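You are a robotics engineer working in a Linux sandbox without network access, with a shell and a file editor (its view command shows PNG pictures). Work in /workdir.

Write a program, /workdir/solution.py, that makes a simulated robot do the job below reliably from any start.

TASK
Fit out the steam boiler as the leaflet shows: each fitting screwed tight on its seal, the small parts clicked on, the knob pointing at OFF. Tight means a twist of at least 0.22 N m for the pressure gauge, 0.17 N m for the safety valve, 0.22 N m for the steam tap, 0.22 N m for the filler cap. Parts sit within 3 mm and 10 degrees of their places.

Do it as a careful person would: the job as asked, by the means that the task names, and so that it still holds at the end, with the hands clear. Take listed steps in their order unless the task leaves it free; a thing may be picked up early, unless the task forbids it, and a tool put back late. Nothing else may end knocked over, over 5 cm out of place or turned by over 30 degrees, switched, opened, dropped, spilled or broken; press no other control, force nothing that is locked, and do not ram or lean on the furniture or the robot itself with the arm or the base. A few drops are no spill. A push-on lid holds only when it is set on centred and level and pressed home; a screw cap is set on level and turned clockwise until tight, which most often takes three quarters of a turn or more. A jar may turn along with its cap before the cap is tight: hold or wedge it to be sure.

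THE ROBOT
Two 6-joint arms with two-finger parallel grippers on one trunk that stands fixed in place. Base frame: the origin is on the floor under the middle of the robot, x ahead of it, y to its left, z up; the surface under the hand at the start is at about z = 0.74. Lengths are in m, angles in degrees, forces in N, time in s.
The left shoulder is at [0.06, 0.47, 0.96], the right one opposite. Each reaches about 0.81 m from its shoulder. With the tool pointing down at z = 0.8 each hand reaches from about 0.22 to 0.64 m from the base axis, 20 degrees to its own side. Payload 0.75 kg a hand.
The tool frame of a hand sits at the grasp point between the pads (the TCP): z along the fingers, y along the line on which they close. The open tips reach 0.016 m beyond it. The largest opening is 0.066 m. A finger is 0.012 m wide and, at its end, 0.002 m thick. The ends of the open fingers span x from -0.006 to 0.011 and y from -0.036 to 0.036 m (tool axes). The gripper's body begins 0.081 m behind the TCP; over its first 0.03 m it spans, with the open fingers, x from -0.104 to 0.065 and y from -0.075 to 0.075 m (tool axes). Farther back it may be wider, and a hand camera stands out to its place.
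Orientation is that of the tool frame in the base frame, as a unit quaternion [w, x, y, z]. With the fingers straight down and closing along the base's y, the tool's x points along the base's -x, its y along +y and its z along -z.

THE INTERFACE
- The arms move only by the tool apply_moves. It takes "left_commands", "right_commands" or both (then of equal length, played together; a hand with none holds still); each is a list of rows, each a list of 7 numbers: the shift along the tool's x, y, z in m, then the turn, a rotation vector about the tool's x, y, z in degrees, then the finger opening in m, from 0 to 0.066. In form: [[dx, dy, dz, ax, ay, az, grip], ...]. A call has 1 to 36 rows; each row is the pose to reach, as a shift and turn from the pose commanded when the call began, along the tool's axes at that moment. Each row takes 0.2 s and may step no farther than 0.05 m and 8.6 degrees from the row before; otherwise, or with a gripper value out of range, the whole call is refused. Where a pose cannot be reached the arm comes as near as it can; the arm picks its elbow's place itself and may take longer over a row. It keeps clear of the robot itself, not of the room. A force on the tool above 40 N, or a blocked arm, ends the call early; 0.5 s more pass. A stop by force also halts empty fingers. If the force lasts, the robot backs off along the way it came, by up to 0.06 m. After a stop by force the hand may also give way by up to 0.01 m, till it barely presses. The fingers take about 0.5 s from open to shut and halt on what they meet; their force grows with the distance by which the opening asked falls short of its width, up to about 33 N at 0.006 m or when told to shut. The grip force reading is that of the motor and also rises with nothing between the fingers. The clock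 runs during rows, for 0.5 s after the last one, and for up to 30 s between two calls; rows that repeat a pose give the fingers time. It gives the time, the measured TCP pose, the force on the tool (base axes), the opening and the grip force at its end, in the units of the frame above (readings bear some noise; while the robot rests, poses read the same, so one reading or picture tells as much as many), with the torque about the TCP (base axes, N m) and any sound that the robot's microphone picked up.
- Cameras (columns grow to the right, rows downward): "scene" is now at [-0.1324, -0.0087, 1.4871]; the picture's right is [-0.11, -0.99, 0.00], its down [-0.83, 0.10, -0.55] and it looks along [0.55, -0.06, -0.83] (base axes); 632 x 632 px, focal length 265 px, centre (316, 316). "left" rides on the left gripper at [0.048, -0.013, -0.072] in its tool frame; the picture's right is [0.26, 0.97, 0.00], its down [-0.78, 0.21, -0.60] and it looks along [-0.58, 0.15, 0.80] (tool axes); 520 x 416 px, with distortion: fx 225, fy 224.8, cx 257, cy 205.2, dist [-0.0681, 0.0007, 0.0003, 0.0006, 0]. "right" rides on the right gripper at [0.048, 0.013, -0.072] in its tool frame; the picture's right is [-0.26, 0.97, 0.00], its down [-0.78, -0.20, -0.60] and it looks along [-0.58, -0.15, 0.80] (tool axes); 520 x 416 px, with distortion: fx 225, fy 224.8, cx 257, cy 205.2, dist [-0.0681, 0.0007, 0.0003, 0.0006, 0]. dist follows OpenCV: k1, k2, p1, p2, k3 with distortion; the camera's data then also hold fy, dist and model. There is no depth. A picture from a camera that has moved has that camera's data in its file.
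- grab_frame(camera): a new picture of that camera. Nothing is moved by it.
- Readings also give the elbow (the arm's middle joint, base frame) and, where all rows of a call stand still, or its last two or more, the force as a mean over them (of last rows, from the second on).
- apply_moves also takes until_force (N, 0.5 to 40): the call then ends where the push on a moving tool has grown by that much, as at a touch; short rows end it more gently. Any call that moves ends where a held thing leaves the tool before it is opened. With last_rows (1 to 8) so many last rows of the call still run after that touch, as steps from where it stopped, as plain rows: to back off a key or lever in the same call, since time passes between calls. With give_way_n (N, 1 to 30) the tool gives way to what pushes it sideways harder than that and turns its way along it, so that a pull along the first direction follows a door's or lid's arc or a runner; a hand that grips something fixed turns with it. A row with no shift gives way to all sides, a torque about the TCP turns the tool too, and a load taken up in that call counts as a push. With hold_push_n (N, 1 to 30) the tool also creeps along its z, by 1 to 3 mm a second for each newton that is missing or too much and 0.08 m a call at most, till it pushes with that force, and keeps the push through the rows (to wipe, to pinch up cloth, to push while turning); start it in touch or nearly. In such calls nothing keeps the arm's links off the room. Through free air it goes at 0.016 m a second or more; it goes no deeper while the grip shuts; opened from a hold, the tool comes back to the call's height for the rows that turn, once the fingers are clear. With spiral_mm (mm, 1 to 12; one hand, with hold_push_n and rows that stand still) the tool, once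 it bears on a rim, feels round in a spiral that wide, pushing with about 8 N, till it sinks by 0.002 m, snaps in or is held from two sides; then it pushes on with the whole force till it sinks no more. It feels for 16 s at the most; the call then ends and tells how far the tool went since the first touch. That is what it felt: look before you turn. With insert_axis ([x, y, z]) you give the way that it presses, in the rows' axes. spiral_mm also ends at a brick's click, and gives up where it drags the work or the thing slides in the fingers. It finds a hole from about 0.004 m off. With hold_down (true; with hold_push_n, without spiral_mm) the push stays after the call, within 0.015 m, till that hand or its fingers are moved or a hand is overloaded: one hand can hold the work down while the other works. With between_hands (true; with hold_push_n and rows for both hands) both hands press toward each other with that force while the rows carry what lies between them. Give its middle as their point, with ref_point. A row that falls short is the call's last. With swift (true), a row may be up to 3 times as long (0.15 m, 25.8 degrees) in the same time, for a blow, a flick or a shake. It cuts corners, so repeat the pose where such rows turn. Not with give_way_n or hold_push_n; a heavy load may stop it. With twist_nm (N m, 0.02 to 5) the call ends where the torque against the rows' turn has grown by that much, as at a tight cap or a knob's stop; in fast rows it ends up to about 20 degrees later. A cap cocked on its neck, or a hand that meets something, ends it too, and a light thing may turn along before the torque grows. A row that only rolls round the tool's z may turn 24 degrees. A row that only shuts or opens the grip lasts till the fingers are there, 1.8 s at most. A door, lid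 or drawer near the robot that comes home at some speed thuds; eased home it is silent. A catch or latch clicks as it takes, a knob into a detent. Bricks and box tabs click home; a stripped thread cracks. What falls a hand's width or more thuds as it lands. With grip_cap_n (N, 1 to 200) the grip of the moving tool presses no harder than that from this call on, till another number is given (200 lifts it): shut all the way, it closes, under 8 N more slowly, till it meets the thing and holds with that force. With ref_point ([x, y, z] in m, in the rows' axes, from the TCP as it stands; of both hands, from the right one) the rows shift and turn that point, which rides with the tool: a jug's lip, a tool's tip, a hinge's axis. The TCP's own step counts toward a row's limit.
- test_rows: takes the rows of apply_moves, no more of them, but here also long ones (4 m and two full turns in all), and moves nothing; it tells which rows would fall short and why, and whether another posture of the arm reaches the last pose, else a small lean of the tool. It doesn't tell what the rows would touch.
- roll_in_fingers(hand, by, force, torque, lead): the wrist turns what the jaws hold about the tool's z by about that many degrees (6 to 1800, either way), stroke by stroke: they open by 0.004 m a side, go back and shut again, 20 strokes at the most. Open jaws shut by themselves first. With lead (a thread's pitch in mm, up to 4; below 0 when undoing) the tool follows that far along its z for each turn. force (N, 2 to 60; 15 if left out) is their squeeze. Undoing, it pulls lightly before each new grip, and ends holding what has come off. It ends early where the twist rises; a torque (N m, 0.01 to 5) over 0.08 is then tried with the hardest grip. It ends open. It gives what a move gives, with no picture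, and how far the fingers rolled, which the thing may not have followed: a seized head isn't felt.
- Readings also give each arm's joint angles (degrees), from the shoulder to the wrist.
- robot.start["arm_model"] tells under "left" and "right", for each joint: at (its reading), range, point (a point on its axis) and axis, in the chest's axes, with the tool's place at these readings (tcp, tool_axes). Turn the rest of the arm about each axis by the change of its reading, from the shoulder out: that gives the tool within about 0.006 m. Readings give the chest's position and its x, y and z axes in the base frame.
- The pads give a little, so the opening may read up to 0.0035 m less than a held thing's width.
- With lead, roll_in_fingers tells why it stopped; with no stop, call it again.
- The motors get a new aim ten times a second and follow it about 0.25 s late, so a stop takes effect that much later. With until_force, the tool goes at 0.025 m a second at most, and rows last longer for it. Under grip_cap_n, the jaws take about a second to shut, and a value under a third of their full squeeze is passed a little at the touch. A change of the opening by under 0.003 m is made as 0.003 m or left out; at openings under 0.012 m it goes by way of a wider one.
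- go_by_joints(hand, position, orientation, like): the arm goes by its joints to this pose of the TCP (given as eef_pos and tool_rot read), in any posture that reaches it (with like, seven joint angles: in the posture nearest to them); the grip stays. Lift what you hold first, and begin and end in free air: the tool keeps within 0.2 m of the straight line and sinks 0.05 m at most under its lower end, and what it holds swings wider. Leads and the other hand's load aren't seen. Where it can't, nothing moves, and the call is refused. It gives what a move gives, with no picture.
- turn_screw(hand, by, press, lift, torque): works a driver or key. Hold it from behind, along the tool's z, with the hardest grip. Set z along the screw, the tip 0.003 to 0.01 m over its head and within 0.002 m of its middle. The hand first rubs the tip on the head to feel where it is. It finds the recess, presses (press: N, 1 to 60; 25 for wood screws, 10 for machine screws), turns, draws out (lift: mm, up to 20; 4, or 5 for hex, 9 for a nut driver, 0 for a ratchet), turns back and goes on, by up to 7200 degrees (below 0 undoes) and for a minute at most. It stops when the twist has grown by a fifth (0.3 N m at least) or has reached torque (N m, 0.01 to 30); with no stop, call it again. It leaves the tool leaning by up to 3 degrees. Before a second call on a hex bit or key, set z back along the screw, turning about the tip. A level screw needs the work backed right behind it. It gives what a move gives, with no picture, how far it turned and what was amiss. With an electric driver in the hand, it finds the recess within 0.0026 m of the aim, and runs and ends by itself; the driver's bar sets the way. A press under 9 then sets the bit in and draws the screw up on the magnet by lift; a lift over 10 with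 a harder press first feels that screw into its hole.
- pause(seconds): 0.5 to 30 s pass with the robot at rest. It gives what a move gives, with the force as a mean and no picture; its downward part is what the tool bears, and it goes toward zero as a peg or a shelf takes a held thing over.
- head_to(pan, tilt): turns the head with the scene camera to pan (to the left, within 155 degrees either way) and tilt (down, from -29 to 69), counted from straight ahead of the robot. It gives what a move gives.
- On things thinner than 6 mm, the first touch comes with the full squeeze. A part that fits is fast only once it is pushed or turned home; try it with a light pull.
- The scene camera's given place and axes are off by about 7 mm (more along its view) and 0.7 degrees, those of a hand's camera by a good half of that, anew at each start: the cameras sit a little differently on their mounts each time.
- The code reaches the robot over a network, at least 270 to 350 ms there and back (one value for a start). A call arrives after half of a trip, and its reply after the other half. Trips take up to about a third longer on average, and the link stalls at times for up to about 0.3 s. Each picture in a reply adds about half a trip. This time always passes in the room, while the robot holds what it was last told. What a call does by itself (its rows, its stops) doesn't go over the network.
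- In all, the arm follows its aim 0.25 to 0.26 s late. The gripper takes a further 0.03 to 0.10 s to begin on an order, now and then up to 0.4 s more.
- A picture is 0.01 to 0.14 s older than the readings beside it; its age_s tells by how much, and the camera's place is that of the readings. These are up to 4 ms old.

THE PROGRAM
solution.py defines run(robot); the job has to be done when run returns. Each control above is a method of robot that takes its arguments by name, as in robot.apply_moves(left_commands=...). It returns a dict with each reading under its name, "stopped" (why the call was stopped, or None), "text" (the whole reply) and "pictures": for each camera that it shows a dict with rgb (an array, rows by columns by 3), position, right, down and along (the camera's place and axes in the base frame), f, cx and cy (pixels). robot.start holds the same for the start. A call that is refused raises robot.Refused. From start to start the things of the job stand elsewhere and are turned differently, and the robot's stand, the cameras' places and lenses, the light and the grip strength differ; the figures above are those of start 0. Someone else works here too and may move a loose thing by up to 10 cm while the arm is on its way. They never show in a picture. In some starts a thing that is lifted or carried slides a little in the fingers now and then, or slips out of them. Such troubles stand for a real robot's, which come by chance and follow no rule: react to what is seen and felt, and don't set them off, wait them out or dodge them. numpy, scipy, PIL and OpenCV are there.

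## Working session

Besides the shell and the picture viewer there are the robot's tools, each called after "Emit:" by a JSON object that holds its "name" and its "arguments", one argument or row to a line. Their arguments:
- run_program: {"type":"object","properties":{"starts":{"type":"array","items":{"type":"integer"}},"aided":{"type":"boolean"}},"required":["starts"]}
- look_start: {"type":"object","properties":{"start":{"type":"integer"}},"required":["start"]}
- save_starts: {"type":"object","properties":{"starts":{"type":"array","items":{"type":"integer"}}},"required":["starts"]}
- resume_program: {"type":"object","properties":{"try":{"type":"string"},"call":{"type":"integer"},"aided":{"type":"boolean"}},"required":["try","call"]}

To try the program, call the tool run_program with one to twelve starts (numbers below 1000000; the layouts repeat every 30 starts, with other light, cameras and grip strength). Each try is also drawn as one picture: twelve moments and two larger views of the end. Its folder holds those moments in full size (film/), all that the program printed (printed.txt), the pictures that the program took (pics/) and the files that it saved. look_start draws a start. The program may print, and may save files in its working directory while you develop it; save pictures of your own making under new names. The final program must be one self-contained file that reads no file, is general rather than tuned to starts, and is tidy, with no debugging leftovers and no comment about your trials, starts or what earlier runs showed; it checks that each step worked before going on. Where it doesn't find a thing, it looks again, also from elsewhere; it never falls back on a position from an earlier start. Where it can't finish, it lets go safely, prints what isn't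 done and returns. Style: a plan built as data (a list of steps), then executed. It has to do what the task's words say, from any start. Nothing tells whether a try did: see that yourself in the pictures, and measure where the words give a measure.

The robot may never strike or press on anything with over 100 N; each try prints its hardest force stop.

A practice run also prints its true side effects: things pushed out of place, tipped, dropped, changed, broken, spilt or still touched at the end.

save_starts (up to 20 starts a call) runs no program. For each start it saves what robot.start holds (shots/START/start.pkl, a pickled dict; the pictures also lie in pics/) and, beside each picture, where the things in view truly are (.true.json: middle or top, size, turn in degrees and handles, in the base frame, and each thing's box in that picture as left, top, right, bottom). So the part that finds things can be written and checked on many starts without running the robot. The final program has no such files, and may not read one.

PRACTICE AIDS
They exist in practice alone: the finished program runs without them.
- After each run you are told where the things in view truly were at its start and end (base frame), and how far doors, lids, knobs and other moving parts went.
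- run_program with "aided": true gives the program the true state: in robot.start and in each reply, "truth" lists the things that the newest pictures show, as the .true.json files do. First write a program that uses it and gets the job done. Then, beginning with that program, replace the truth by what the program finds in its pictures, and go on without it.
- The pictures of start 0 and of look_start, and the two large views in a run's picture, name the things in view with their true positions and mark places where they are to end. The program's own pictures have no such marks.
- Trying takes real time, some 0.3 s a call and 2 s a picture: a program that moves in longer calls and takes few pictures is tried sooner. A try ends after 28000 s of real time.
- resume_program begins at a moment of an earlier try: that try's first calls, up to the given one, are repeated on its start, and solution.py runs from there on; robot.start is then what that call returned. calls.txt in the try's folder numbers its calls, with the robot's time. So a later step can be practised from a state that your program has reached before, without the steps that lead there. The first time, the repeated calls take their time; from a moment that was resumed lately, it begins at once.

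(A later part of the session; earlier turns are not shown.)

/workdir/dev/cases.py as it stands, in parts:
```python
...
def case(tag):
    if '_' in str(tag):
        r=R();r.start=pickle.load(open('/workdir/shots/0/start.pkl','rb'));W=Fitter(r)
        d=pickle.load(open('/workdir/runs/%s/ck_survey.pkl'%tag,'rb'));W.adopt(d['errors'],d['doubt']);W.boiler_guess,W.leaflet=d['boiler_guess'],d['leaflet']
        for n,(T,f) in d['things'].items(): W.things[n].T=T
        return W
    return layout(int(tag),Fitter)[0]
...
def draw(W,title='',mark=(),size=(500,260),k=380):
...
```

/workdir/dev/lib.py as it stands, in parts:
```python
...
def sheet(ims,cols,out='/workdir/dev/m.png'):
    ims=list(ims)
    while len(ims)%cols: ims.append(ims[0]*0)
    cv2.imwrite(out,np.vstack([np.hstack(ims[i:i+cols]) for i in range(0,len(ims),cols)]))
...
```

```bash
cd /workdir; cat src/k_mates.py; cat dev/rec.py dev/hlp.py dev/e29.py dev/e27.py
```

```text
# ---------------------------------------------------------------------------- fitting things on the boiler

THREAD_TURN = 1080
MOST_TWIST = 0.3
TRIES = 7


class Fitter(Handler):
    """The ways in which a part goes on: each takes up the work wherever it stands."""

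    def is_on(self, thing, step):
        T = inverse(self.boiler @ on_boiler(step.site, 0)) @ thing.T
        highest = max((step.entry + step.rest) / 2, step.rest + 4) * MM
        return not thing.jammed and norm(T[:2, 3]) < 3 * MM and T[2, 3] < highest and tilt_of(T) < 24

    def check_seated(self, thing, step, T, within):
        if abs(T[2, 3] - step.seat * MM) > within or not self.is_on(thing, step):
            raise Trouble(f'the {thing.name} is not down on its seat')

    def fetch(self, thing, step):
        """Gets a part into a hand; returns that arm and the pose, in the boiler's frame, that it is to rest in."""
        thing.jammed, thing.turned = False, 0
        goal = self.boiler @ on_boiler(step.site, step.rest)
        arm, rest = self.bring(thing, self.by_spin(thing, goal, step.spins, self.bulks([thing])))
        return arm, inverse(self.boiler) @ rest

    def lay_ready(self, thing, step):
        """Moves a part into the open if no hand could take it once the parts before it are on the boiler."""
        before = {self.things[other.part]: self.boiler @ on_boiler(other.site, other.seat)
                  for other in FITTING[:[other.part for other in FITTING].index(step.part)]}
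        bulks = self.bulks([thing, *before]) + [bulk.moved(T) for other, T in before.items() for bulk in other.bulks]
        if self.taking_costs(thing, thing.T, bulks).min() > TAKEABLE - 0.4:
            self.move_aside(thing)

    def insert(self, thing, step):
        """Brings a part and slides it on till it rests, feeling round where it does not go on at once; returns
        the arm and the tool pose at which the part would be home."""
        (arm, rest), depth = self.fetch(thing, step), (step.entry - step.rest) * MM
        for _ in range(3):
            target, end = self.line_up(arm, step.site, rest, step.entry * MM), arm.in_hand[:3, 3]
            left = arm.sink(target, end, patience=2)
            if left > depth / 2:
                target = arm.rub(target, end)
                left = arm.sink(target, end, patience=2)
            if left < depth / 2:
                return arm, pose(UP * (step.seat - step.rest) * MM - arm.error(target, end)[:3] * [1, 1, 0]) @ target
            arm.relax()
            self.rise(arm, 0.025)
        raise Trouble(f'the {thing.name} does not go on')

    def press(self, thing, step, width, across=0 * UP, aside=0 * UP, **forces):
        """Presses a part home with the fingertips that far apart (mm); returns the arm and the height left."""
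        hold, seat = Hold(thing.height / MM, width, 0, leans=(0, 60)), self.boiler @ on_boiler(step.site, step.seat)
        bulks = [bulk for bulk in self.bulks([thing]) if norm(bulk.T[:2, 3] - seat[:2, 3]) > 0.002]
        grasp = self.best_grasp(hold, seat, bulks, across)
        arm, clear = grasp.arm, (step.rest - step.seat + 4) * MM
        self.hover(arm, above(seat @ grasp.tool, clear - 0.015), hold.width)
        for height, within in ((0.01, 3 * MM), (0, 0.8 * MM)):
            target = self.boiler_seen(self.look(arm), step.site) @ inverse(self.boiler) @ pose(aside) @ seat @ grasp.tool
            arm.home_in(above(target, clear + height), grasp.point, within)
        left = arm.push(target, grasp.point, **forces)
        self.rise(arm)
        self.set_grip(arm, WIDE)
        thing.T = unspun(above(seat, max(left, 0)), thing.T)
        return arm, left

    def slip_over(self, thing, step):
        """Slips a ring over the tip of its stud, and lets go only when it is seen to be in line."""
        arm, rest = self.fetch(thing, step)
        target = self.line_up(arm, step.site, rest, step.entry * MM)
        for _ in range(4):
            arm.sink(above(target, -MM), arm.in_hand[:3, 3], patience=2)
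            view = self.look(arm)
            self.check_hand(arm, view)
            error = gap(self.boiler_seen(view, step.site) @ rest, arm.tool @ arm.in_hand)
            if norm(error[:2]) < 1.1 * MM and norm(error[3:5]) < 21:
                self.let_go(arm)
                return self.inspect(arm, thing, step.site)
            target = pose(error[:3]) @ arm.tool
            arm.home_in(above(target, -error[2]), arm.in_hand[:3, 3], 0.3 * MM)
        raise Trouble(f'the {thing.name} does not come into line')

    def lay_seal(self, thing, step):
        """Lays a seal on its stud and presses it down, on its high and its low side if it is tilted or binds."""
        radius, hinge = thing.radius / MM, 0 * UP
        if not self.is_on(thing, step):
            self.slip_over(thing, step)
        for _ in range(5):
            if not self.is_on(thing, step):
                raise Trouble(f'the {thing.name} is not on its stud')
            slope = thing.T[:3, 2] * [1, 1, 0]
            hinge = unit(np.cross(UP, slope)) if norm(slope) > 0.17 else hinge
            arm, left = self.press(thing, step, 2 * radius - 8.2, hinge, slope * thing.height, hardest=21, enough=12)
            T, hinge = self.inspect(arm, thing, step.site), arm.tool[:3, 1]
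            if left < 2 * MM:
                return self.check_seated(thing, step, T, 3.5 * MM)
        thing.jammed = True
        raise Trouble(f'the {thing.name} does not go down')

    def drop_in(self, thing, step):
        arm, _ = self.insert(thing, step)
        self.let_go(arm)
        self.check_seated(thing, step, self.inspect(arm, thing, step.site), 3 * MM)

    def click_on(self, thing, step):
        """Pushes a part on while it is held, and if that brings no click, harder from above."""
        arm = self.arms['left']
        clicks, seat = arm.clicks, self.boiler @ on_boiler(step.site, step.seat)
        try:
            if not thing.clicked and not self.is_on(thing, step):
                arm, target = self.insert(thing, step)
                if arm.clicks == clicks:
                    arm.push(target, arm.in_hand[:3, 3], hardest=18)
                self.let_go(arm)
            for _ in range(3):
                if thing.clicked or arm.clicks > clicks:
                    thing.T = unspun(seat, thing.T)
                    return
                arm, left = self.press(thing, step, 0, hardest=33)
                if left < -3 * MM:
                    raise Trouble(f'the {thing.name} is not on its site')
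        finally:
            thing.clicked |= arm.clicks > clicks
        thing.jammed = not thing.clicked
        raise Trouble(f'the {thing.name} does not click')

    def best_stroke(self, thing, hold, longest=300):
        """The grasp from which the longest easy turn can be made, and that turn."""
        costs = self.grasp_costs([hold], thing.T, self.bulks([thing]))
        worst, options = np.where(hold.fits, costs, np.inf), []
        for steps in range(1, longest // 15 + 1):
            worst = np.maximum(worst, np.roll(costs, steps, -1))
            options.append((worst.min() + 8 / steps, steps, worst.argmin()))
        cost, steps, index = min(options)
        if np.isinf(cost):
            raise Trouble(f'there is no room to turn the {thing.name}')
        return self.grasp_at([hold], np.unravel_index(index, costs.shape)), 15 * steps

    def look_over(self, thing, site):
        """Takes a camera over a part that can be turned; returns the part's pose from its site."""
        grasp, stroke = self.best_stroke(thing, thing.holds[0], 60)
        self.hover(grasp.arm, thing.T @ rot('z', -stroke / 2) @ grasp.tool, WIDE)
        return self.inspect(grasp.arm, thing, site)

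    def surround(self, grasp, T, site):
        """Brings open fingers down round a part at pose T; returns how its arm's camera would correct T."""
        arm = grasp.arm
        self.hover(arm, T @ grasp.tool, grasp.hold.opening(0.005))
        for height, across in ((0.012, 3 * MM), (0, 1.2 * MM)):
            seen = self.boiler_seen(self.look(arm), site) @ inverse(self.boiler)
            arm.home_in(above(seen @ T @ grasp.tool, height), grasp.point, across)
        return seen

    def swing(self, grasp, T, start, end, lead=0.0, **options):
        """Turns the hand clockwise round the axis of pose T; returns the angle that it got to."""
        arm, angles = grasp.arm, np.linspace(start, end, int(abs(end - start) / 2) + 2)
        path = arm.joints_for(T @ shift(z=-lead * (angles - start) / 360) @ rot('z', -angles) @ grasp.tool)
        return end if arm.follow(path[1:], **options) else angles[np.abs(path - arm.q).sum(1).argmin()]

    def wrench(self, thing, grasp, T, stroke, pace, lead=0.0):
        """Grips a part, turns it and lets it go; returns the angle turned and the twist at the end, which is infinite
        if it has stopped the hand. The grip is such that it slips before a thread can come to harm."""
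        arm = grasp.arm
        self.shut(arm, thing, grasp.hold, (1.1 + 0.1 * thing.misses) / grasp.hold.width)
        angle = self.swing(grasp, T, 0, stroke, lead, pace=pace, twist_nm=MOST_TWIST)
        twist = np.inf if 'torque' in arm.stop else arm.twist(T) * arm.in_step
        if not arm.in_step:
            arm.relax()
        self.set_grip(arm, grasp.hold.opening(0.004))
        return angle, twist

    def run_down(self, thing, step):
        """Turns a part stroke by stroke till its thread is used up."""
        def place():
            height = step.seat + (step.rest - step.seat) * max(0, 1 - thing.turned / THREAD_TURN)
            return unspun(self.boiler @ on_boiler(step.site, height), thing.T)

        thing.T, lead = place(), (step.rest - step.seat) * MM * 360 / THREAD_TURN
        grasp, stroke = self.best_stroke(thing, thing.holds[0])
        arm, seen = grasp.arm, self.surround(grasp, thing.T, step.site)
        for _ in range(THREAD_TURN // stroke + 5):
            angle, twist = self.wrench(thing, grasp, seen @ thing.T, stroke, 0.6, lead)
            thing.turned += angle
            thing.T = place()
            if thing.turned > THREAD_TURN * (0.95 if np.isinf(twist) else 0.999):
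                break
            if arm.in_step:
                self.swing(grasp, seen @ thing.T, angle, 0, pace=0.9)
            if not arm.in_step or norm(arm.error(seen @ thing.T @ grasp.tool, grasp.point)[:3]) > 4 * MM:
                self.rise(arm)
                seen = self.surround(grasp, thing.T, step.site)
        self.rise(arm)

    def pull_tight(self, thing, step):
        """Whether a slow stroke, with the fingers on the part's flats if it has any, meets the twist asked for,
        over what the same stroke reads in the air."""
        T = thing.T = unspun(self.boiler @ on_boiler(step.site, step.seat), thing.T)
        grasp, stroke = self.best_stroke(thing, thing.spanner or thing.holds[0], 60)
        self.hover(grasp.arm, T @ grasp.tool, WIDE)
        self.swing(grasp, above(T, HOVER), 0, stroke, pace=0.25)
        idle = grasp.arm.twist(T)
        _, twist = self.wrench(thing, grasp, self.surround(grasp, T, step.site) @ T, stroke, 0.25)
        self.rise(grasp.arm, 0.06)
        return twist - max(idle, 0.1) > step.twist

    def screw_on(self, thing, step):
        if not self.is_on(thing, step):
            self.let_go(self.insert(thing, step)[0])
        for _ in range(3):
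            if thing.turned < 0.95 * THREAD_TURN:
                self.run_down(thing, step)
            proud = ramp(self.look_over(thing, step.site)[2, 3] / MM, step.seat, step.rest)
            if proud < 0.65 and self.pull_tight(thing, step):
                return
            thing.turned = THREAD_TURN * min(1 - proud, 0.7)
        thing.jammed = proud > 0.65
        raise Trouble(f'the {thing.name} does not come tight')

    def click_and_point(self, thing, step):
        """Clicks a knob on, and turns it till its mark points along the boiler's x."""
        self.click_on(thing, step)
        for _ in range(6):
            off = heading(self.look_over(thing, step.site)[:3, 0])
            if abs(off) < 4:
                return
            thing.T = unspun(self.boiler @ on_boiler(step.site, step.seat), thing.T)
            grasp, stroke = self.best_stroke(thing, thing.holds[0], int(abs(off)) + 15)
            T = thing.T @ rot('z', -stroke * (off < 0))
            self.wrench(thing, grasp, self.surround(grasp, T, step.site) @ T, np.clip(off, -stroke, stroke), 0.2)
            self.rise(grasp.arm)
        raise Trouble(f'the {thing.name} does not point at OFF')

    def carry_out(self, step):
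        """Does a step; after a trouble it clears the hands, finds the part again and goes on from there."""
        thing = self.things[step.part]
        heights = np.linspace(step.seat, step.entry, int((step.entry - step.seat) / 5) + 2)
        thing.haunts, thing.habit = [self.boiler @ on_boiler(step.site, height) for height in heights], 0.03
        if thing.is_ring:
            inner = norm(thing.shape.corners[:, :2], axis=1).min()
            for tilt in rot('y', np.array([20, 55])):  # hanging from the tip
                hang = shift(inner * (1 - tilt[0, 0]) - 0.75 * MM, 0, -0.85 * inner * tilt[0, 2]) @ tilt
                thing.haunts += list(self.boiler @ on_boiler(step.site, step.entry) @ rot('z', AZIMUTHS[::3]) @ hang)
        for thing.misses in range(TRIES):
            try:
                if thing.misses or thing.T is None:
                    places = [self.boiler[:3, 3] if thing.T is None else thing.centre] + self.clear_hands()
                    if not thing.clicked and thing.turned < 180:
                        self.find(thing, places)
                step.action(self, thing, step)
                thing.fitted = step.action is not Fitter.lay_ready
                return True
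            except Trouble as trouble:
                print(f'{step.part}, try {thing.misses + 1}: {trouble}')
                thing.trying, thing.failed = [], thing.failed + thing.trying
                if isinstance(trouble, Hopeless):
                    break
        return False

    def withdraw(self):
        """Sets down what is held and takes both hands clear."""
        self.clear_hands()
        for side, arm in self.arms.items():
            self.travel(arm, self.rest_posture(side), None)


import pickle, time, traceback
np.set_printoptions(precision=2, suppress=True, linewidth=200)
LOG=[]
class Rec:
    def __init__(s,r): s._r=r;s.start=r.start;s.Refused=r.Refused;s.last=r.start;s.truth={};LOG.append(('start',{},s._strip(r.start)))
    def _strip(s,o):
        d={k:v for k,v in o.items() if k!='pictures'}
        t=o.get('truth') or []
        if isinstance(t,dict): t=t.get('things',[])
        for a in t: s.truth[a['name']]=a
        if 'time' in o: s.time=o['time']
        d['pictures']={c:{k:v for k,v in p.items() if k!='rgb'} for c,p in o.get('pictures',{}).items()};return d
    def __getattr__(s,n):
        def f(**k):
            o=getattr(s._r,n)(**k);LOG.append((n,k,s._strip(o)));s.last=o
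            if o.get('stopped') and 'left the tool' not in o['stopped'] and 'torque grew' not in o['stopped'] or 'out of reach' in o['text']: print('!!',ncalls(),(o.get('stopped') or str(extra(o)))[:90])
            return o
        return f
def extra(o): return [l for l in o['text'].split('\n') if not l.startswith(('left_','right_','chest','head pan','time','left joints allow','right joints allow'))]
def note(tag,**k): LOG.append(('note:'+tag,k,{}))
import builtins
say=builtins.print
TRACE=open('trace.txt','w')
def print(*a,**k): say(*a,**k,file=TRACE,flush=True)
def run(robot):
    try: main(Rec(robot))
    except Exception: say(traceback.format_exc()[-1000:]);print(traceback.format_exc())
    finally: pickle.dump(LOG,open('log.pkl','wb'))
TN=lambda n:n.replace('blue stopper','blue outlet stopper').replace(' lens',' lamp lens')
def ncalls(): return sum(1 for n,_,_ in LOG if not n.startswith('note') and n!='start')+Rec.base
Rec.base=0
def save(W,tag):
    d=dict(errors=W.errors,doubt=W.doubt,boiler_guess=W.boiler_guess,leaflet=W.leaflet,call=ncalls(),truth=W.robot.truth,
        things={n:(t.T,t.fitted) for n,t in W.things.items()},arms={s:(a.aim,a.in_step,a.lean,a.grip,a.held and (a.held.name,a.grasp.index),a.in_hand) for s,a in W.arms.items()},
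        first={s:(dict(rgb=v.rgb,f=v.focal[0],fy=v.focal[1],cx=v.middle[0],cy=v.middle[1],dist=v.distortion),None) for s,v in W.first_views.items()})
    pickle.dump(d,open('ck_%s.pkl'%tag,'wb'));print('ck',tag,d['call'])
def load(W,path):
    d=pickle.load(open('/workdir/runs/%s/ck_%s.pkl'%tuple(path.split(':')),'rb'));W.adopt(d['errors'],d['doubt']);W.boiler_guess,W.leaflet=d['boiler_guess'],d['leaflet'];Rec.base=d['call']
    if hasattr(W.robot,'truth'): W.robot.truth={**d['truth'],**W.robot.truth}
    for n,(T,f) in d['things'].items(): W.things[n].T,W.things[n].fitted=T,f
    for s,a in W.arms.items(): a.aim,a.in_step,a.lean,a.grip,h,a.in_hand=d['arms'][s];a.held=h and W.things[h[0]];a.grasp=h and W.grasp_at(a.held.holds,h[1])
    for s,(p,m) in d['first'].items(): v=W.first_views[s]=View(p);v.side,v.width,v.held,v.window=s,WIDE,None,None
import sys
VERBOSE=False;CUR=[''];MERIT=[0]
E6=np.array([1e3,1e3,1e3,1,1,1])
def hook(cls,name):
    def deco(f):
        old=getattr(cls,name);setattr(cls,name,lambda *a,**k:f(old,*a,**k))
    return deco
def tr(W,n): t=W.robot.truth.get(TN(n),{});return '%s y%s t%s'%(t.get('centre'),t.get('yaw'),t.get('tilt'))
def sounds(arm): return [l[:50] for l in extra(arm.reply) if l.strip() and 'stops so far' not in l][:2] or ''
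def caller(n=3): return sys._getframe(n).f_code.co_name
@hook(Handler,'merit')
def _(old,W,th,T,v,outs,shape=None):
    m=old(W,th,T,v,outs,shape);MERIT.append(round(float(m),2));note('fit',kind=caller(),name=th.name,T=T,agree=agreement(outs),merit=m,errors=W.errors,boiler=W.boiler,side=v.side);return m
@hook(Handler,'check_hand')
def _(old,W,arm,v):
    MERIT.clear();n=arm.held.name
    try: old(W,arm,v)
    except Trouble: print('   unseen c%d w%.1f'%(ncalls(),arm.width*1e3),MERIT,tr(W,n));raise
@hook(Handler,'take')
def _(old,W,th,g):
    print(' take %s c%d %s hold %d lean %.0f'%(th.name,ncalls(),g.arm.side,th.holds.index(g.hold),angle_between((th.T@g.tool)[:3,2],-UP)),tr(W,th.name));old(W,th,g)
    print('  held c%d w%.1f g%.0f'%(ncalls(),g.arm.width*1e3,g.arm.reply[g.arm.side+'_grasp_force']),MERIT,(gap(g.arm.in_hand@g.tool@pose(g.point),pose(g.point))*E6).round(1),tr(W,th.name))
@hook(Handler,'set_down')
def _(old,W,arm,place,**k):
    th=arm.held;old(W,arm,place,**k);print('  set c%d'%ncalls(),(th.centre*1e3).round(),'t%.0f'%angle_between(th.T[:3,2],UP),tr(W,th.name))
@hook(Handler,'sight')
def _(old,W,arm,site,rest):
    T=old(W,arm,site,rest);e=-arm.error(T,arm.in_hand[:3,3])*E6;note('sight',e=e,name=arm.held.name,in_hand=arm.in_hand)
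    if e[2]<rest[2,3]*0+[s.entry-s.rest for s in FITTING if s.part==arm.held.name][0]+8: print('   sight c%d'%ncalls(),e.round(1)[:5],MERIT,tr(W,arm.held.name))
    return T
@hook(Arm,'sink')
def _(old,arm,T,p,**k):
    c=ncalls();left=old(arm,T,p,**k);who=caller()
    if who in('insert','slip_over','shove'): print('  sink c%d n%d'%(ncalls(),ncalls()-c),(-arm.error(T,p)*E6).round(1)[:5],'w%.1f F%.0f'%(arm.width*1e3,norm(arm.force)),tr(arm,CUR[0]),sounds(arm))
    return left
@hook(Arm,'rub')
def _(old,arm,T,p):
    c=ncalls();R=old(arm,T,p);print('  rub n%d'%(ncalls()-c),(gap(R,T)[:2]*1e3).round(1));return R
@hook(Arm,'push')
def _(old,s,T,p,*a,**k):
    c=s.clicks;n=ncalls();left=old(s,T,p,*a,**k);print('  push c%d n%d left %.1f click %d'%(ncalls(),ncalls()-n,left*1e3,s.clicks-c),s.side[0],'lean %.0f'%angle_between(s.tool[:3,2],-UP),(s.error(T,p)[:2]*1e3).round(1),tr(s,CUR[0]));return left
@hook(Handler,'inspect')
def _(old,W,arm,th,site):
    T=old(W,arm,th,site);print('  seat c%d'%ncalls(),(T[:3,3]*1e3).round(1),'tilt %.1f head %.0f'%(angle_between(T[:3,2],UP),heading(T[:3,0])),tr(W,th.name));return T
@hook(Fitter,'best_stroke')
def _(old,W,th,*a):
    g,stroke=old(W,th,*a)
    if caller()!='look_over': print('  strokes c%d'%ncalls(),g.arm.side,stroke,'lean %.0f'%angle_between(g.tool[:3,2],-UP),caller())
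    return g,stroke
@hook(Fitter,'swing')
def _(old,W,g,T,a,b,*r,**k):
    e=old(W,g,T,a,b,*r,**k);arm=g.arm
    if caller()=='pull_tight': print('  idle %.2f'%arm.twist(T))
    if 'twist_nm' in k: print('  turn %.0f'%(e-a),'g%.0f M %.2f'%(arm.reply[arm.side+'_grasp_force'],arm.twist(T)),tr(W,CUR[0])[15:],arm.stop[32:48] if 'tool pass' not in arm.stop else 'FORCE')
    return e
@hook(Handler,'shove')
def _(old,W,th,sh):
    print('  shove',th.name,'c%d t%.0f'%(ncalls(),W.robot.time),(apply(th.T,th.shape.centre)*1e3).round(),'tilt %.0f'%angle_between(th.T[:3,2],UP),tr(W,th.name),'%.1f %s %s way %.0f h%.0f'%(sh.cost,sh.pusher.arm.side,'rake' if sh.pusher.width else 'tips',heading(sh.way),(apply(sh.tool,sh.pusher.end)[2]-TABLE)*1e3));old(W,th,sh)
def fresh(robot,ck=None):
    W=Fitter(robot)
    if ck: load(W,ck)
    else: W.survey();save(W,'survey');print('missing',[n for n,t in W.things.items() if t.T is None])
    return W
def held(W): return W.arms['left' if W.arms['left'].held else 'right']
def simple(W,names=None,stop=False,limit=3800,plan=None):
    out=[];broken=set()
    for step in plan or PLAN:
        ready=step.action is Fitter.lay_ready;tag=('ready ' if ready else '')+step.part
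        if (names is None or step.part in names) and not W.things[step.part].fitted and W.robot.time<limit and step.site not in broken:
            c=ncalls();print('==',tag,'t%.0f c%d'%(W.robot.time,c));CUR[0]=step.part
            try:
                ok=W.carry_out(step)
                if ok and ncalls()>c: save(W,tag.replace(' ','_'))
                if not ok: print('FAILED',tag);attempt(W.withdraw)
            except Exception: print(traceback.format_exc());ok=False;out.append('EXC')
            if not ok: broken.add(step.site)
            if not ok or W.things[step.part].misses or ready and ncalls()>c: out.append('%s %s'%(tag,'FAILED' if not ok else '+%d'%W.things[step.part].misses))
            if stop and not ok: break
    attempt(W.withdraw);s='END t%.0f cpu %.0f c%d %s'%(W.robot.time,time.process_time(),ncalls(),'; '.join(out));say(s);print(s)
NAMES=[s.part for s in FITTING]
@hook(Handler,'pry')
def _(old,W,th):
    print(' pry %s c%d'%(th.name,ncalls()),tr(W,th.name),tr(W,'seal board'))
    try: old(W,th)
    finally: print('  pried c%d'%ncalls(),None if th.T is None else ((th.centre*1e3).round(),round(tilt_of(th.T))),tr(W,th.name),tr(W,'seal board'))
def main(robot):
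    global TRIES;TRIES=4
    simple(fresh(robot),plan=PLAN[:10])
def main(robot):
    global VERBOSE,TRIES;VERBOSE=False;TRIES=4
    simple(fresh(robot))
```

```bash
cd /workdir/dev; python3 br.py 086 60 62 64 67 72 76 78 | cut -c1-260 | head -150
```

```text
#60
 ready red lens: c54 r0@18 H set752/90 c76 l0@11 H set752/90 c107 l2@45 H shove748/0 |!! 127 stopped in row 19 (left hand): the force on <the left arm was stopped: stopped in r> |!! 129 stopped in row 8 (left hand): the force on  c145 l2@44 <is not where it wa
 ready filler cap:
#62
 ready safety valve: shove763/89 shove753/90 c97 r0@19 H set752/90
 ready steam tap: <no hand can get at > <no hand can get at > <no hand can get at > <no hand can get at >
 ready filler cap:
#64
 ready pressure gauge: c63 r0@12 H set753/90 c86 l2@46 H shove762/0 shove762/0 shove762/0 |!! 133 stopped in row 19 (left hand): the force on <the left arm was stopped: stopped in r> set753/90 c155 l2@46 H shove762/0 shove762/0 <is nowhere to be seen> set752/9
 ready red lens: c280 l2@46 H shove748/0 shove748/0 set752/90 c346 l0@45 H set748/0
 ready blue stopper: shove750/91 c388 r0@22 <lies otherwise than it seemed>
 ready filler cap:
#67 |Traceback (most recent call last): |  File "solution.py", line 2435, in run |    try: main(Rec(robot)) |         ~~~~^^^^^^^^^^^^ |  File "solution.py", line 2539, in main |    simple(fresh(robot),plan=PLAN[:10]) |           ~~~~~^^^^^^^ |  File "solution
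#72
 ready strainer: c52 r0@14 <is not where it was> c68 r0@14 <is not where it was> c84 r0@14 <is not where it was> c101 r0@14 <is not where it was>
#76
 ready steam tap: c52 r0@29 H set763/0 c81 r0@3 H set753/90 c105 r2@53 H shove751/95 shove751/95 shove751/95 shove751/95 shove751/95 shove751/95 set753/90 <no hand can get at > <no hand can get at > <no hand can get at > <no hand can get at >
 ready filler cap:
#78
 ready pressure gauge: c56 r2@47 H shove762/0 shove762/0 shove762/0 shove762/0 <is nowhere to be seen> set752/90
 ready filler cap:
```

```bash
cd /workdir/dev; cat off.py cases.py sec.sh pv.py mf.py | cut -c1-260; ls ../runs/086_start67 ../runs/086_start67/pics
```

```text
"""offline world: W,V=world(run,ck); V(call) -> view"""
from lib import *
TN=lambda n:n.replace('blue stopper','blue outlet stopper').replace(' lens',' lamp lens')
def world(run,ck='survey',base=0):
    L,P=pics(run);d=pickle.load(open('/workdir/runs/%s/ck_%s.pkl'%((run,ck) if ':' not in ck else tuple(ck.split(':'))),'rb'))
    class R: start=L[0][2]
    W=Fitter(R());W.adopt(d['errors'],d['doubt']);W.boiler_guess,W.leaflet=d['boiler_guess'],d['leaflet']
    for n,(T,f) in d['things'].items(): W.things[n].T,W.things[n].fitted=T,f
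    for s,(p,m) in d['first'].items(): v=W.first_views[s]=View(p);v.side,v.width,v.held,v.window=s,WIDE,None,None
    W.cnt=np.cumsum([not n.startswith('note') and n!='start' for n,_,_ in L])+base;W.L,W.P=L,P
    def V(c):
        i,cam,p,last,tr=[p for p in P if W.cnt[p[0]]<=int(c) and p[1]!='scene'][-1];arm=W.arms[cam];arm.take_reading(last)
        v=View(p);v.side,v.read,v.width,v.held,v.in_hand,v.window,v.truth,v.call=cam,arm.read,arm.width,None,None,None,tr,W.cnt[i];return v
    return W,V
def show(W,v,th,T,label='',size=250):
    o=Outline(v,th.shape,inverse(W.camera(v))@T,W.hand_bodies(v),2);h=size/2
    uv=v.project(apply(inverse(W.camera(v))@T,th.shape.corners));lo,hi=uv.min(0),uv.max(0);m=(lo+hi)/2;k=h/(max((hi-lo).max(),30)*.9)
    im=cv2.warpAffine(v.rgb[:,:,::-1].copy(),np.array([[k,0,h-k*m[0]],[0,k,h-k*m[1]]]),(size,size),flags=cv2.INTER_CUBIC)
    if o.count:
        for q,g in zip(v.project(o.points),o.weight*(np.abs(o.offset)<.8)): cv2.circle(im,tuple(((q-m)*k+h).round().astype(int)),1,(255,255,0) if g>.25 else (255,0,255),-1)
    im=np.ascontiguousarray(im[::-1,::-1]);cv2.putText(im,label,(3,14),0,.5,(255,255,255),1);return im
def brief(th,T): return None if T is None else '%s t%.0f h%.0f'%((apply(T,th.shape.centre)*1e3).round(),tilt_of(T),heading(T[:3,2]))
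from lay import *
def case(tag):
    if '_' in str(tag):
        r=R();r.start=pickle.load(open('/workdir/shots/0/start.pkl','rb'));W=Fitter(r)
        d=pickle.load(open('/workdir/runs/%s/ck_survey.pkl'%tag,'rb'));W.adopt(d['errors'],d['doubt']);W.boiler_guess,W.leaflet=d['boiler_guess'],d['leaflet']
        for n,(T,f) in d['things'].items(): W.things[n].T=T
        return W
    return layout(int(tag),Fitter)[0]
COL={RED:(0,0,255),GREEN:(0,160,0),BLUE:(255,0,0),BRASS:(0,170,220),STEEL:(150,150,150),BLACK:(0,0,0),PALE:(200,120,200),WOOD:(150,200,230)}
def draw(W,title='',mark=(),size=(500,260),k=380):
    im=np.full((size[1],size[0],3),255,np.uint8)
    f=lambda p:np.c_[size[0]/2-p[:,1]*k,size[1]-(p[:,0]-.2)*k].round().astype(np.int32)
    for b in [LEAFLET_BULK.moved(W.leaflet)]+[x.moved(W.boiler) for x in BOILER_BULKS]: cv2.polylines(im,[cv2.convexHull(f(b.surface()))],True,(90,90,90))
    for th in W.placed():
        for b in th.bulks: cv2.fillPoly(im,[cv2.convexHull(f(b.moved(th.T).surface()))],COL[th.colour])
    for n in mark: cv2.circle(im,tuple(f(W.things[n].centre[None])[0].tolist()),17,(255,0,255),1)
    for s in SIDES:
        for r in(.6,.7): cv2.circle(im,tuple(f(SHOULDER[s][None])[0].tolist()),int(r*k),(210,210,210))
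    cv2.putText(im,title,(3,14),0,.42,(0,0,0),1);cv2.rectangle(im,(0,0),(size[0]-1,size[1]-1),0);return im
#!/bin/bash
# sec.sh RUN_startNN 'part'
awk -v p="== $2" 'index($0,"==")==1{on=index($0,p)==1} on' /workdir/runs/$1/trace.txt | grep -v '^  turn' | cut -c1-${3:-190}
"""pv.py RUN call... -> the hand pictures at these calls, upright, small"""
from lib import *
L,P=pics(sys.argv[1]);cnt=np.cumsum([not n.startswith('note') and n!='start' for n,_,_ in L])+int(os.environ.get('BASE',0));ims=[];k=float(os.environ.get('K',.7))
for c in sys.argv[2:]:
    i,cam,p,last,tr=[p for p in P if cnt[p[0]]<=int(c)][-1];im=np.ascontiguousarray(cv2.resize(View(p).rgb[::-1,::-1,::-1],None,fx=k,fy=k,interpolation=cv2.INTER_AREA))
    cv2.putText(im,'c%d %s'%(cnt[i],cam),(3,14),0,.5,(255,255,255),1);ims.append(im)
sheet(ims,min(3,len(ims)),'/tmp/m.png')
"""R=run mf.py START:CALL ... -> the last fit at or before each call, drawn"""
from off import *
ims=[];cache={}
for a in sys.argv[1:]:
    run,c=a.split(':')[:2];run=run if '_' in run else os.environ['R']+'_start'+run
    if run not in cache: cache={run:world(run,os.environ.get('CK','survey'),int(os.environ.get('BASE',0)))}
    W,V=cache[run];i,f=[(i,f) for i,(n,f,o) in enumerate(W.L) if n=='note:fit' and W.cnt[i]<=int(c)][-1]
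    f=max([g for j,(n,g,o) in enumerate(W.L) if n=='note:fit' and W.cnt[j]==W.cnt[i] and g['name']==f['name']],key=lambda g:g['merit']);th=W.things[f['name']]
    W.adopt(f['errors'],W.doubt);v=V(W.cnt[i]);t=v.truth.get(TN(th.name),{})
    print(len(ims),a,'c%d'%W.cnt[i],f['kind'],th.name,'%.2f/%.2f'%(f['agree'],f['merit']),brief(th,f['T']),'|',t.get('centre'),t.get('tilt'))
    ims.append(show(W,v,th,f['T'],'%d %s %.2f'%(len(ims),f['kind'],f['merit'])))
sheet(ims,min(4,len(ims)),'/tmp/m.png')
../runs/086_start67:
calls.txt
film
film.png
log.pkl
pics
printed.txt
solution.py
trace.txt

../runs/086_start67/pics:
000_left.json
000_left.png
000_right.json
000_right.png
000_scene.json
000_scene.png
001_left.json
001_left.png
002_right.json
002_right.png
006_scene.json
006_scene.png
```

```bash
cd /workdir/dev; for s in 60 64 76 78; do echo "#### $s"; grep -v "^== ready\|^ck " ../runs/086_start$s/trace.txt | cut -c1-200 | head -32; done
```

```text
#### 60
missing []
 take safety valve c54 right hold 0 lean 18 [0.642, -0.298, 0.753] y118.0 t89
  held c63 w23.7 g32 [0.74] [-0.2  0.   2.8  0.7 -1.8 -1.4] [0.642, -0.296, 0.791] y58.0 t90
  set c76 [287.  51. 751.] t89 [0.286, 0.051, 0.752] y128.0 t90
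 take safety valve c76 left hold 0 lean 11 [0.286, 0.051, 0.752] y128.0 t90
  held c95 w24.1 g32 [0.72] [ -0.5  -0.   -3.5 -17.9   0.4   1.1] [0.285, 0.052, 0.788] y129.0 t90
  set c107 [330. 410. 753.] t90 [0.334, 0.405, 0.752] y-150.0 t90
 take safety valve c107 left hold 2 lean 45 [0.334, 0.405, 0.752] y-150.0 t90
  held c119 w27.4 g32 [0.77] [-0.5 -0.   0.4 20.2  0.8 20.2] [0.334, 0.405, 0.79] y-147.0 t90
  shove red lens c119 t276 [597.  42. 748.] tilt 0 [0.598, 0.043, 0.748] y179.0 t0 4.4 left rake way 90 h11
  sink c126 n4 [ 0.  -0.   0.1  0.8  0. ] w27.4 F16 [0.598, 0.043, 0.748] y179.0 t0 
!! 127 stopped in row 19 (left hand): the force on the tool passed its limit at 40 N (the reading
red lens, try 1: the left arm was stopped: stopped in row 19 (left hand): the force on the tool passed its limit at 40 N (the readings are from after the stop); the commanded pose is now the measured 
!! 129 stopped in row 8 (left hand): the force on the tool passed its limit at 40 N (the readings
 take safety valve c145 left hold 2 lean 44 [0.664, 0.034, 0.753] y-50.0 t90
red lens, try 2: the safety valve is not where it was
 take safety valve c161 left hold 2 lean 44 [0.664, 0.034, 0.753] y-50.0 t90
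red lens, try 3: the safety valve is not where it was
 take safety valve c176 left hold 2 lean 44 [0.664, 0.034, 0.753] y-50.0 t90
red lens, try 4: the safety valve is not where it was
FAILED ready red lens
END t444 cpu 91 c187 ready red lens FAILED
#### 64
missing []
 take safety valve c63 right hold 0 lean 12 [0.307, -0.347, 0.753] y113.0 t89
  held c76 w23.8 g33 [0.75] [-0.1  0.9 -0.3 -3.9 -0.   1.1] [0.304, -0.348, 0.79] y65.0 t89
  set c86 [344.  27. 753.] t90 [0.35, 0.025, 0.753] y-148.0 t90
 take safety valve c86 left hold 2 lean 46 [0.35, 0.025, 0.753] y-148.0 t90
  held c98 w26.7 g33 [0.59] [ 0.5 -0.   0.7  5.8  0.2  3.9] [0.352, 0.025, 0.79] y-148.0 t90
  shove pressure gauge c98 t245 [617.  39. 763.] tilt 0 [0.621, 0.038, 0.762] y136.0 t0 7.6 left rake way 60 h41
  sink c107 n6 [ 0.8 -0.3 -0.4  0.1  0.1] w26.5 F9 [0.621, 0.038, 0.762] y136.0 t0 
  shove pressure gauge c110 t273 [630.  61. 763.] tilt 0 [0.634, 0.061, 0.762] y137.0 t0 6.1 left rake way 45 h36
  sink c121 n8 [-0.5  0.1 -0.8  0.3 -0. ] w26.4 F13 [0.634, 0.061, 0.762] y137.0 t0 
  shove pressure gauge c124 t298 [649.  74. 763.] tilt 0 [0.652, 0.074, 0.762] y134.0 t0 5.5 left rake way 75 h26
  sink c132 n5 [-2.9  2.  -0.3  0.6  0.5] w26.3 F28 [0.652, 0.074, 0.762] y134.0 t0 
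!! 133 stopped in row 19 (left hand): the force on the tool passed its limit at 40 N (the reading
pressure gauge, try 1: the left arm was stopped: stopped in row 19 (left hand): the force on the tool passed its limit at 40 N (the readings are from after the stop); the commanded pose is now the mea
  set c144 [425. 288. 753.] t89 [0.434, 0.285, 0.753] y4.0 t90
 take safety valve c155 left hold 2 lean 46 [0.434, 0.285, 0.753] y4.0 t90
  held c168 w27.6 g33 [0.68] [-0.5 -0.1 -0.5  6.9  0.2  9.1] [0.433, 0.285, 0.791] y3.0 t90
  shove pressure gauge c168 t399 [647.  75. 763.] tilt 0 [0.652, 0.074, 0.762] y134.0 t0 5.4 left rake way 45 h31
  sink c178 n7 [-0.2  0.3 -1.2  0.3  0.3] w27.4 F4 [0.652, 0.074, 0.762] y134.0 t0 
  shove pressure gauge c181 t428 [669.  92. 763.] tilt 0 [0.673, 0.093, 0.762] y137.0 t0 4.5 left rake way 45 h26
  sink c191 n7 [ 0.8 -1.4  0.5  0.1 -0.2] w27.4 F18 [0.673, 0.093, 0.762] y137.0 t0 
pressure gauge, try 2: the pressure gauge is nowhere to be seen
FAILED ready pressure gauge
  set c276 [426. 287. 753.] t89 [0.429, 0.283, 0.752] y-1.0 t90
 take safety valve c280 left hold 2 lean 46 [0.429, 0.283, 0.752] y-1.0 t90
  held c293 w27.4 g33 [0.5] [-0.3  0.  -0.8 -8.8  3.2  8.6] [0.427, 0.283, 0.79] y3.0 t90
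  shove red lens c293 t794 [638. 128. 748.] tilt 0 [0.642, 0.129, 0.748] y6.0 t0 3.9 left rake way 75 h11
  sink c304 n7 [ 1.   0.4 -0.   0.2  0.4] w27.4 F9 [0.642, 0.129, 0.748] y6.0 t0 
  shove red lens c313 t833 [649. 159. 748.] tilt 0 [0.651, 0.16, 0.748] y3.0 t0 2.0 left rake way 75 h11
  sink c322 n6 [ 1.4 -0.2  0.2 -0.7  0.8] w27.3 F11 [0.651, 0.16, 0.748] y3.0 t0 
  set c345 [424. 287. 753.] t89 [0.424, 0.279, 0.752] y-176.0 t90
 take red lens c346 left hold 0 lean 45 [0.659, 0.195, 0.748] y-2.0 t0
#### 76
missing []
 take filler cap c52 right hold 0 lean 29 [0.649, -0.16, 0.773] y72.0 t0
  held c63 w49.0 g33 [0.57] [-0.1  0.1  0.2 -0.5  0.2 -0.3] [0.648, -0.159, 0.812] y72.0 t0
  set c77 [ 437. -371.  763.] t0 [0.437, -0.373, 0.763] y135.0 t0
 take safety valve c81 right hold 0 lean 3 [0.313, -0.238, 0.753] y29.0 t89
  held c93 w23.6 g34 [0.74] [-0.  -0.  -0.4 17.2 -0.4 -0.1] [0.311, -0.239, 0.791] y55.0 t89
  set c105 [ 545. -398.  752.] t89 [0.549, -0.395, 0.753] y152.0 t90
 take safety valve c105 right hold 2 lean 53 [0.549, -0.395, 0.753] y152.0 t90
  held c116 w27.4 g34 [0.21, 0.51] [ 2.6 -0.5  4.2 -4.7  9.5  5. ] [0.548, -0.392, 0.791] y154.0 t90
  shove steam tap c116 t280 [653. -39. 751.] tilt 96 [0.653, -0.037, 0.751] y151.0 t95 4.3 right rake way -75 h19
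  sink c126 n6 [-0.8 -0.9  0.1  0.3  1.2] w27.4 F11 [0.653, -0.037, 0.751] y151.0 t95 
  shove steam tap c129 t310 [654. -44. 758.] tilt 96 [0.652, -0.047, 0.751] y164.0 t95 4.1 right rake way -75 h21
  sink c141 n8 [-1.4 -0.4 -3.2 -0.6  0.4] w27.4 F21 [0.652, -0.047, 0.751] y164.0 t95 
  shove steam tap c144 t349 [661. -48. 760.] tilt 94 [0.652, -0.047, 0.751] y164.0 t95 3.8 right rake way -120 h26
  sink c154 n7 [-1.2 -0.6 -1.1 -0.4  0.3] w27.4 F29 [0.652, -0.047, 0.751] y164.0 t95 
  shove steam tap c158 t380 [652. -47. 751.] tilt 95 [0.652, -0.048, 0.751] y165.0 t95 4.0 right rake way -75 h20
  sink c168 n6 [-0.6 -0.3 -1.5  0.3  1.3] w27.4 F27 [0.652, -0.048, 0.751] y165.0 t95 
  shove steam tap c171 t413 [652. -51. 756.] tilt 95 [0.652, -0.051, 0.751] y172.0 t95 3.5 right rake way -135 h21
  sink c179 n4 [-0.8 -0.3 -1.2  0.1  0.2] w27.4 F15 [0.652, -0.051, 0.751] y172.0 t95 
  shove steam tap c183 t450 [649. -53. 751.] tilt 97 [0.648, -0.053, 0.751] y179.0 t95 3.4 right rake way -135 h19
  sink c195 n9 [ 0.1 -0.1  0.2 -0.3 -0. ] w27.4 F6 [0.648, -0.053, 0.751] y179.0 t95 
  set c211 [ 544. -396.  753.] t89 [0.549, -0.388, 0.753] y153.0 t90
steam tap, try 1: no hand can get at the steam tap
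steam tap, try 2: no hand can get at the steam tap
steam tap, try 3: no hand can get at the steam tap
steam tap, try 4: no hand can get at the steam tap
FAILED ready steam tap
END t588 cpu 104 c247 ready steam tap FAILED
#### 78
missing []
 take safety valve c56 right hold 2 lean 47 [0.677, -0.371, 0.753] y173.0 t89
  held c66 w26.9 g32 [0.57] [  0.2  -0.1   0.8 -15.8   2.5  18.7] [0.678, -0.372, 0.791] y-157.0 t89
  shove pressure gauge c66 t207 [ 649. -143.  763.] tilt 0 [0.646, -0.15, 0.762] y100.0 t0 4.2 right rake way -60 h31
  sink c75 n6 [-0.6 -1.3 -2.4 -0.5  0.4] w26.9 F4 [0.646, -0.15, 0.762] y100.0 t0 
  shove pressure gauge c78 t236 [ 662. -161.  763.] tilt 0 [0.659, -0.168, 0.762] y111.0 t0 3.5 right rake way -60 h26
  sink c85 n4 [ 1.3  0.8 -0.7 -0.9 -0.3] w26.9 F15 [0.659, -0.168, 0.762] y111.0 t0 
  shove pressure gauge c88 t260 [ 671. -176.  763.] tilt 0 [0.668, -0.183, 0.762] y121.0 t0 2.8 right rake way 0 h11
  sink c97 n6 [-0.2  0.5  0.5  0.9  1.2] w23.8 F8 [0.668, -0.183, 0.762] y121.0 t0 
  shove pressure gauge c102 t293 [ 687. -170.  763.] tilt 0 [0.683, -0.178, 0.762] y128.0 t0 2.2 right rake way 0 h11
  sink c112 n7 [ 0.4 -1.3 -0.2  0.7  0.8] w23.8 F8 [0.683, -0.178, 0.762] y128.0 t0 
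pressure gauge, try 1: the pressure gauge is nowhere to be seen
FAILED ready pressure gauge
  set c199 [ 400. -360.  753.] t89 [0.385, -0.357, 0.752] y38.0 t90
END t614 cpu 167 c205 ready pressure gauge FAILED
```

```bash
cd /workdir/dev; cat > t90.py <<'E'
from cases import *
from lib import sheet
ims=[draw(case('086_start%d'%s),'%d %s'%(s,n),[n]) for s,n in((60,'red lens'),(62,'steam tap'),(64,'pressure gauge'),(72,'strainer'),(76,'steam tap'),(78,'pressure gauge'))]
sheet(ims,2,'/tmp/m.png')
E
python3 t90.py; cat lay.py lib.py | cut -c1-240
```

```text
from lib import *
import os
TN=lambda n:n.replace('blue stopper','blue outlet stopper').replace(' lens',' lamp lens')
class R: pass
def truth_of(s):
    d={}
    for f in glob.glob(f'/workdir/shots/{s}/pics/*.true.json'):
        for a in json.load(open(f))['things']: d[a['name']]=a
    for run in glob.glob(f'/workdir/runs/012_start{s}/log.pkl'):
        for n,k,o in getlog(run.split('/')[-2]): d={**things_of(o.get('truth')),**d}
    return d
def layout(s,cls=None):
    r=R();r.start=pickle.load(open(f'/workdir/shots/{s}/start.pkl','rb'));W=(cls or Handler)(r);f=f'/workdir/dev/cache_fix{s}.pkl'
    if not os.path.exists(f):
        W.find_fixtures(r.start['pictures']['scene']);pickle.dump((W.boiler_guess,W.leaflet),open(f,'wb'))
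    W.boiler_guess,W.leaflet=pickle.load(open(f,'rb'));d=truth_of(s)
    for n,th in W.things.items():
        a=d.get(TN(n))
        if a is None: continue
        tilt=a['tilt'] if a['tilt']>20 else 0
        yaw=a['yaw']+{'seal board':180,'steam tap':-90,'safety valve':180,'blue stopper':90}.get(n,0)
        floor=0.762 if n in PEG_SEATS else 0.75 if a['centre'][2]-min(a['size'])/2>.7455 and tilt or not tilt and a['foot_top_z'][0]>.747 else .74
        T=rot('z',yaw)@th.resting(tilt,0,0,floor)
        if n=='steam tap': T=T@rot('z',114)
        c=(th.shape.corners.min(0)+th.shape.corners.max(0))/2
        th.T=shift(*(np.array(a['centre'][:2])-apply(T,c)[:2]))@T
    return W,d
if __name__=='__main__':
    for s in range(30):
        W,d=layout(s);b=W.boiler[:2,3]
        beh=[(n,(np.array(a['centre'][:2])-b).round(3).tolist(),a['centre'][:2]) for n,a in d.items() if n!='leaflet' and a['centre'][0]-b[0]>.09 and abs(a['centre'][1]-b[1])<.2]
        print(s,b.round(3),'leaf',W.leaflet[:2,3].round(2),len(d),beh)
import os;os.environ['OMP_NUM_THREADS']=os.environ['OPENBLAS_NUM_THREADS']='1'
import sys,glob,pickle,json,time
exec(''.join(open(f).read() for f in sorted(glob.glob('/workdir/src/[a-y]_*.py'))))
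np.set_printoptions(precision=2,suppress=True,linewidth=200)
def getlog(run): return pickle.load(open(f'/workdir/runs/{run}/log.pkl','rb'))
def things_of(t): return {a['name']:a for a in (t.get('things',[]) if isinstance(t,dict) else t or [])}
class Lazy(dict):
    def __missing__(s,k):
        if k=='rgb': return cv2.imread(s['file'])[:,:,::-1].copy()
        raise KeyError(k)
def pics(run):
    """(index in log, camera, picture dict, last reading, truth)"""
    LOG=getlog(run);files={c:sorted(glob.glob(f'/workdir/runs/{run}/pics/*_{c}.png'),key=lambda f:int(os.path.basename(f).split('_')[0])) for c in('left','right','scene')};cnt={c:0 for c in files};out=[];last=None
    for i,(n,a,o) in enumerate(LOG):
        if 'left_eef_pos' in o: last=o
        for c,p in o.get('pictures',{}).items():
            f=files[c][cnt[c]];cnt[c]+=1;p=dict(p);p=Lazy(p);p['file']=f;out.append((i,c,p,last,things_of(o.get('truth'))))
    return LOG,out
def overlay(v,outs,scale=3,crop=True,size=256,flip=True):
    im=cv2.resize(v.rgb[:,:,::-1].copy(),None,fx=scale,fy=scale,interpolation=cv2.INTER_CUBIC);U=[]
    for o in outs:
        if not o.count: continue
        uv=v.project(o.points);U.append(uv)
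        for p,g in zip(uv,o.weight*(np.abs(o.offset)<0.8)): cv2.circle(im,tuple(np.round(((p+0.5)*scale-0.5)*8).astype(int)),7,(255,255,0) if g>0.25 else (255,0,255),-1,cv2.LINE_AA,3)
    if crop and U:
        U=np.vstack(U);a,b=U.min(0),U.max(0);m=((a+b)/2*scale).astype(int)+900;r=min(int(max((b-a).max(),20)*scale*.62),890);im=cv2.copyMakeBorder(im,900,900,900,900,0)[m[1]-r:m[1]+r,m[0]-r:m[0]+r]
    if crop: im=cv2.resize(im,(size,size),interpolation=cv2.INTER_AREA)
    return np.ascontiguousarray(im[::-1,::-1] if flip else im)
def sheet(ims,cols,out='/workdir/dev/m.png'):
    ims=list(ims)
    while len(ims)%cols: ims.append(ims[0]*0)
    cv2.imwrite(out,np.vstack([np.hstack(ims[i:i+cols]) for i in range(0,len(ims),cols)]))
def scatter(panels,cols=3,size=(380,260),out='/tmp/m.png'):
    ims=[]
    for title,x,y in panels:
        im=np.full((size[1],size[0],3),255,np.uint8);x,y=np.asarray(x,float),np.asarray(y,float);lo=np.array([x.min(),y.min()]);hi=np.array([x.max(),y.max()])+1e-9
        f=lambda a,b:(int(10+(a-lo[0])/(hi[0]-lo[0])*(size[0]-20)),int(size[1]-10-(b-lo[1])/(hi[1]-lo[1])*(size[1]-35)))
        cv2.line(im,f(lo[0],0),f(hi[0],0),(200,200,200));cv2.line(im,f(0,lo[1]),f(0,hi[1]),(200,200,200))
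        for a,b in zip(x,y): cv2.circle(im,f(a,b),2,(160,0,0),-1)
        cv2.putText(im,'%s x[%.2f %.2f] y[%.2f %.2f]'%(title,lo[0],hi[0],lo[1],hi[1]),(3,14),0,.42,(0,0,0),1);cv2.rectangle(im,(0,0),(size[0]-1,size[1]-1),(0,0,0));ims.append(im)
    sheet(ims,cols,out)
```

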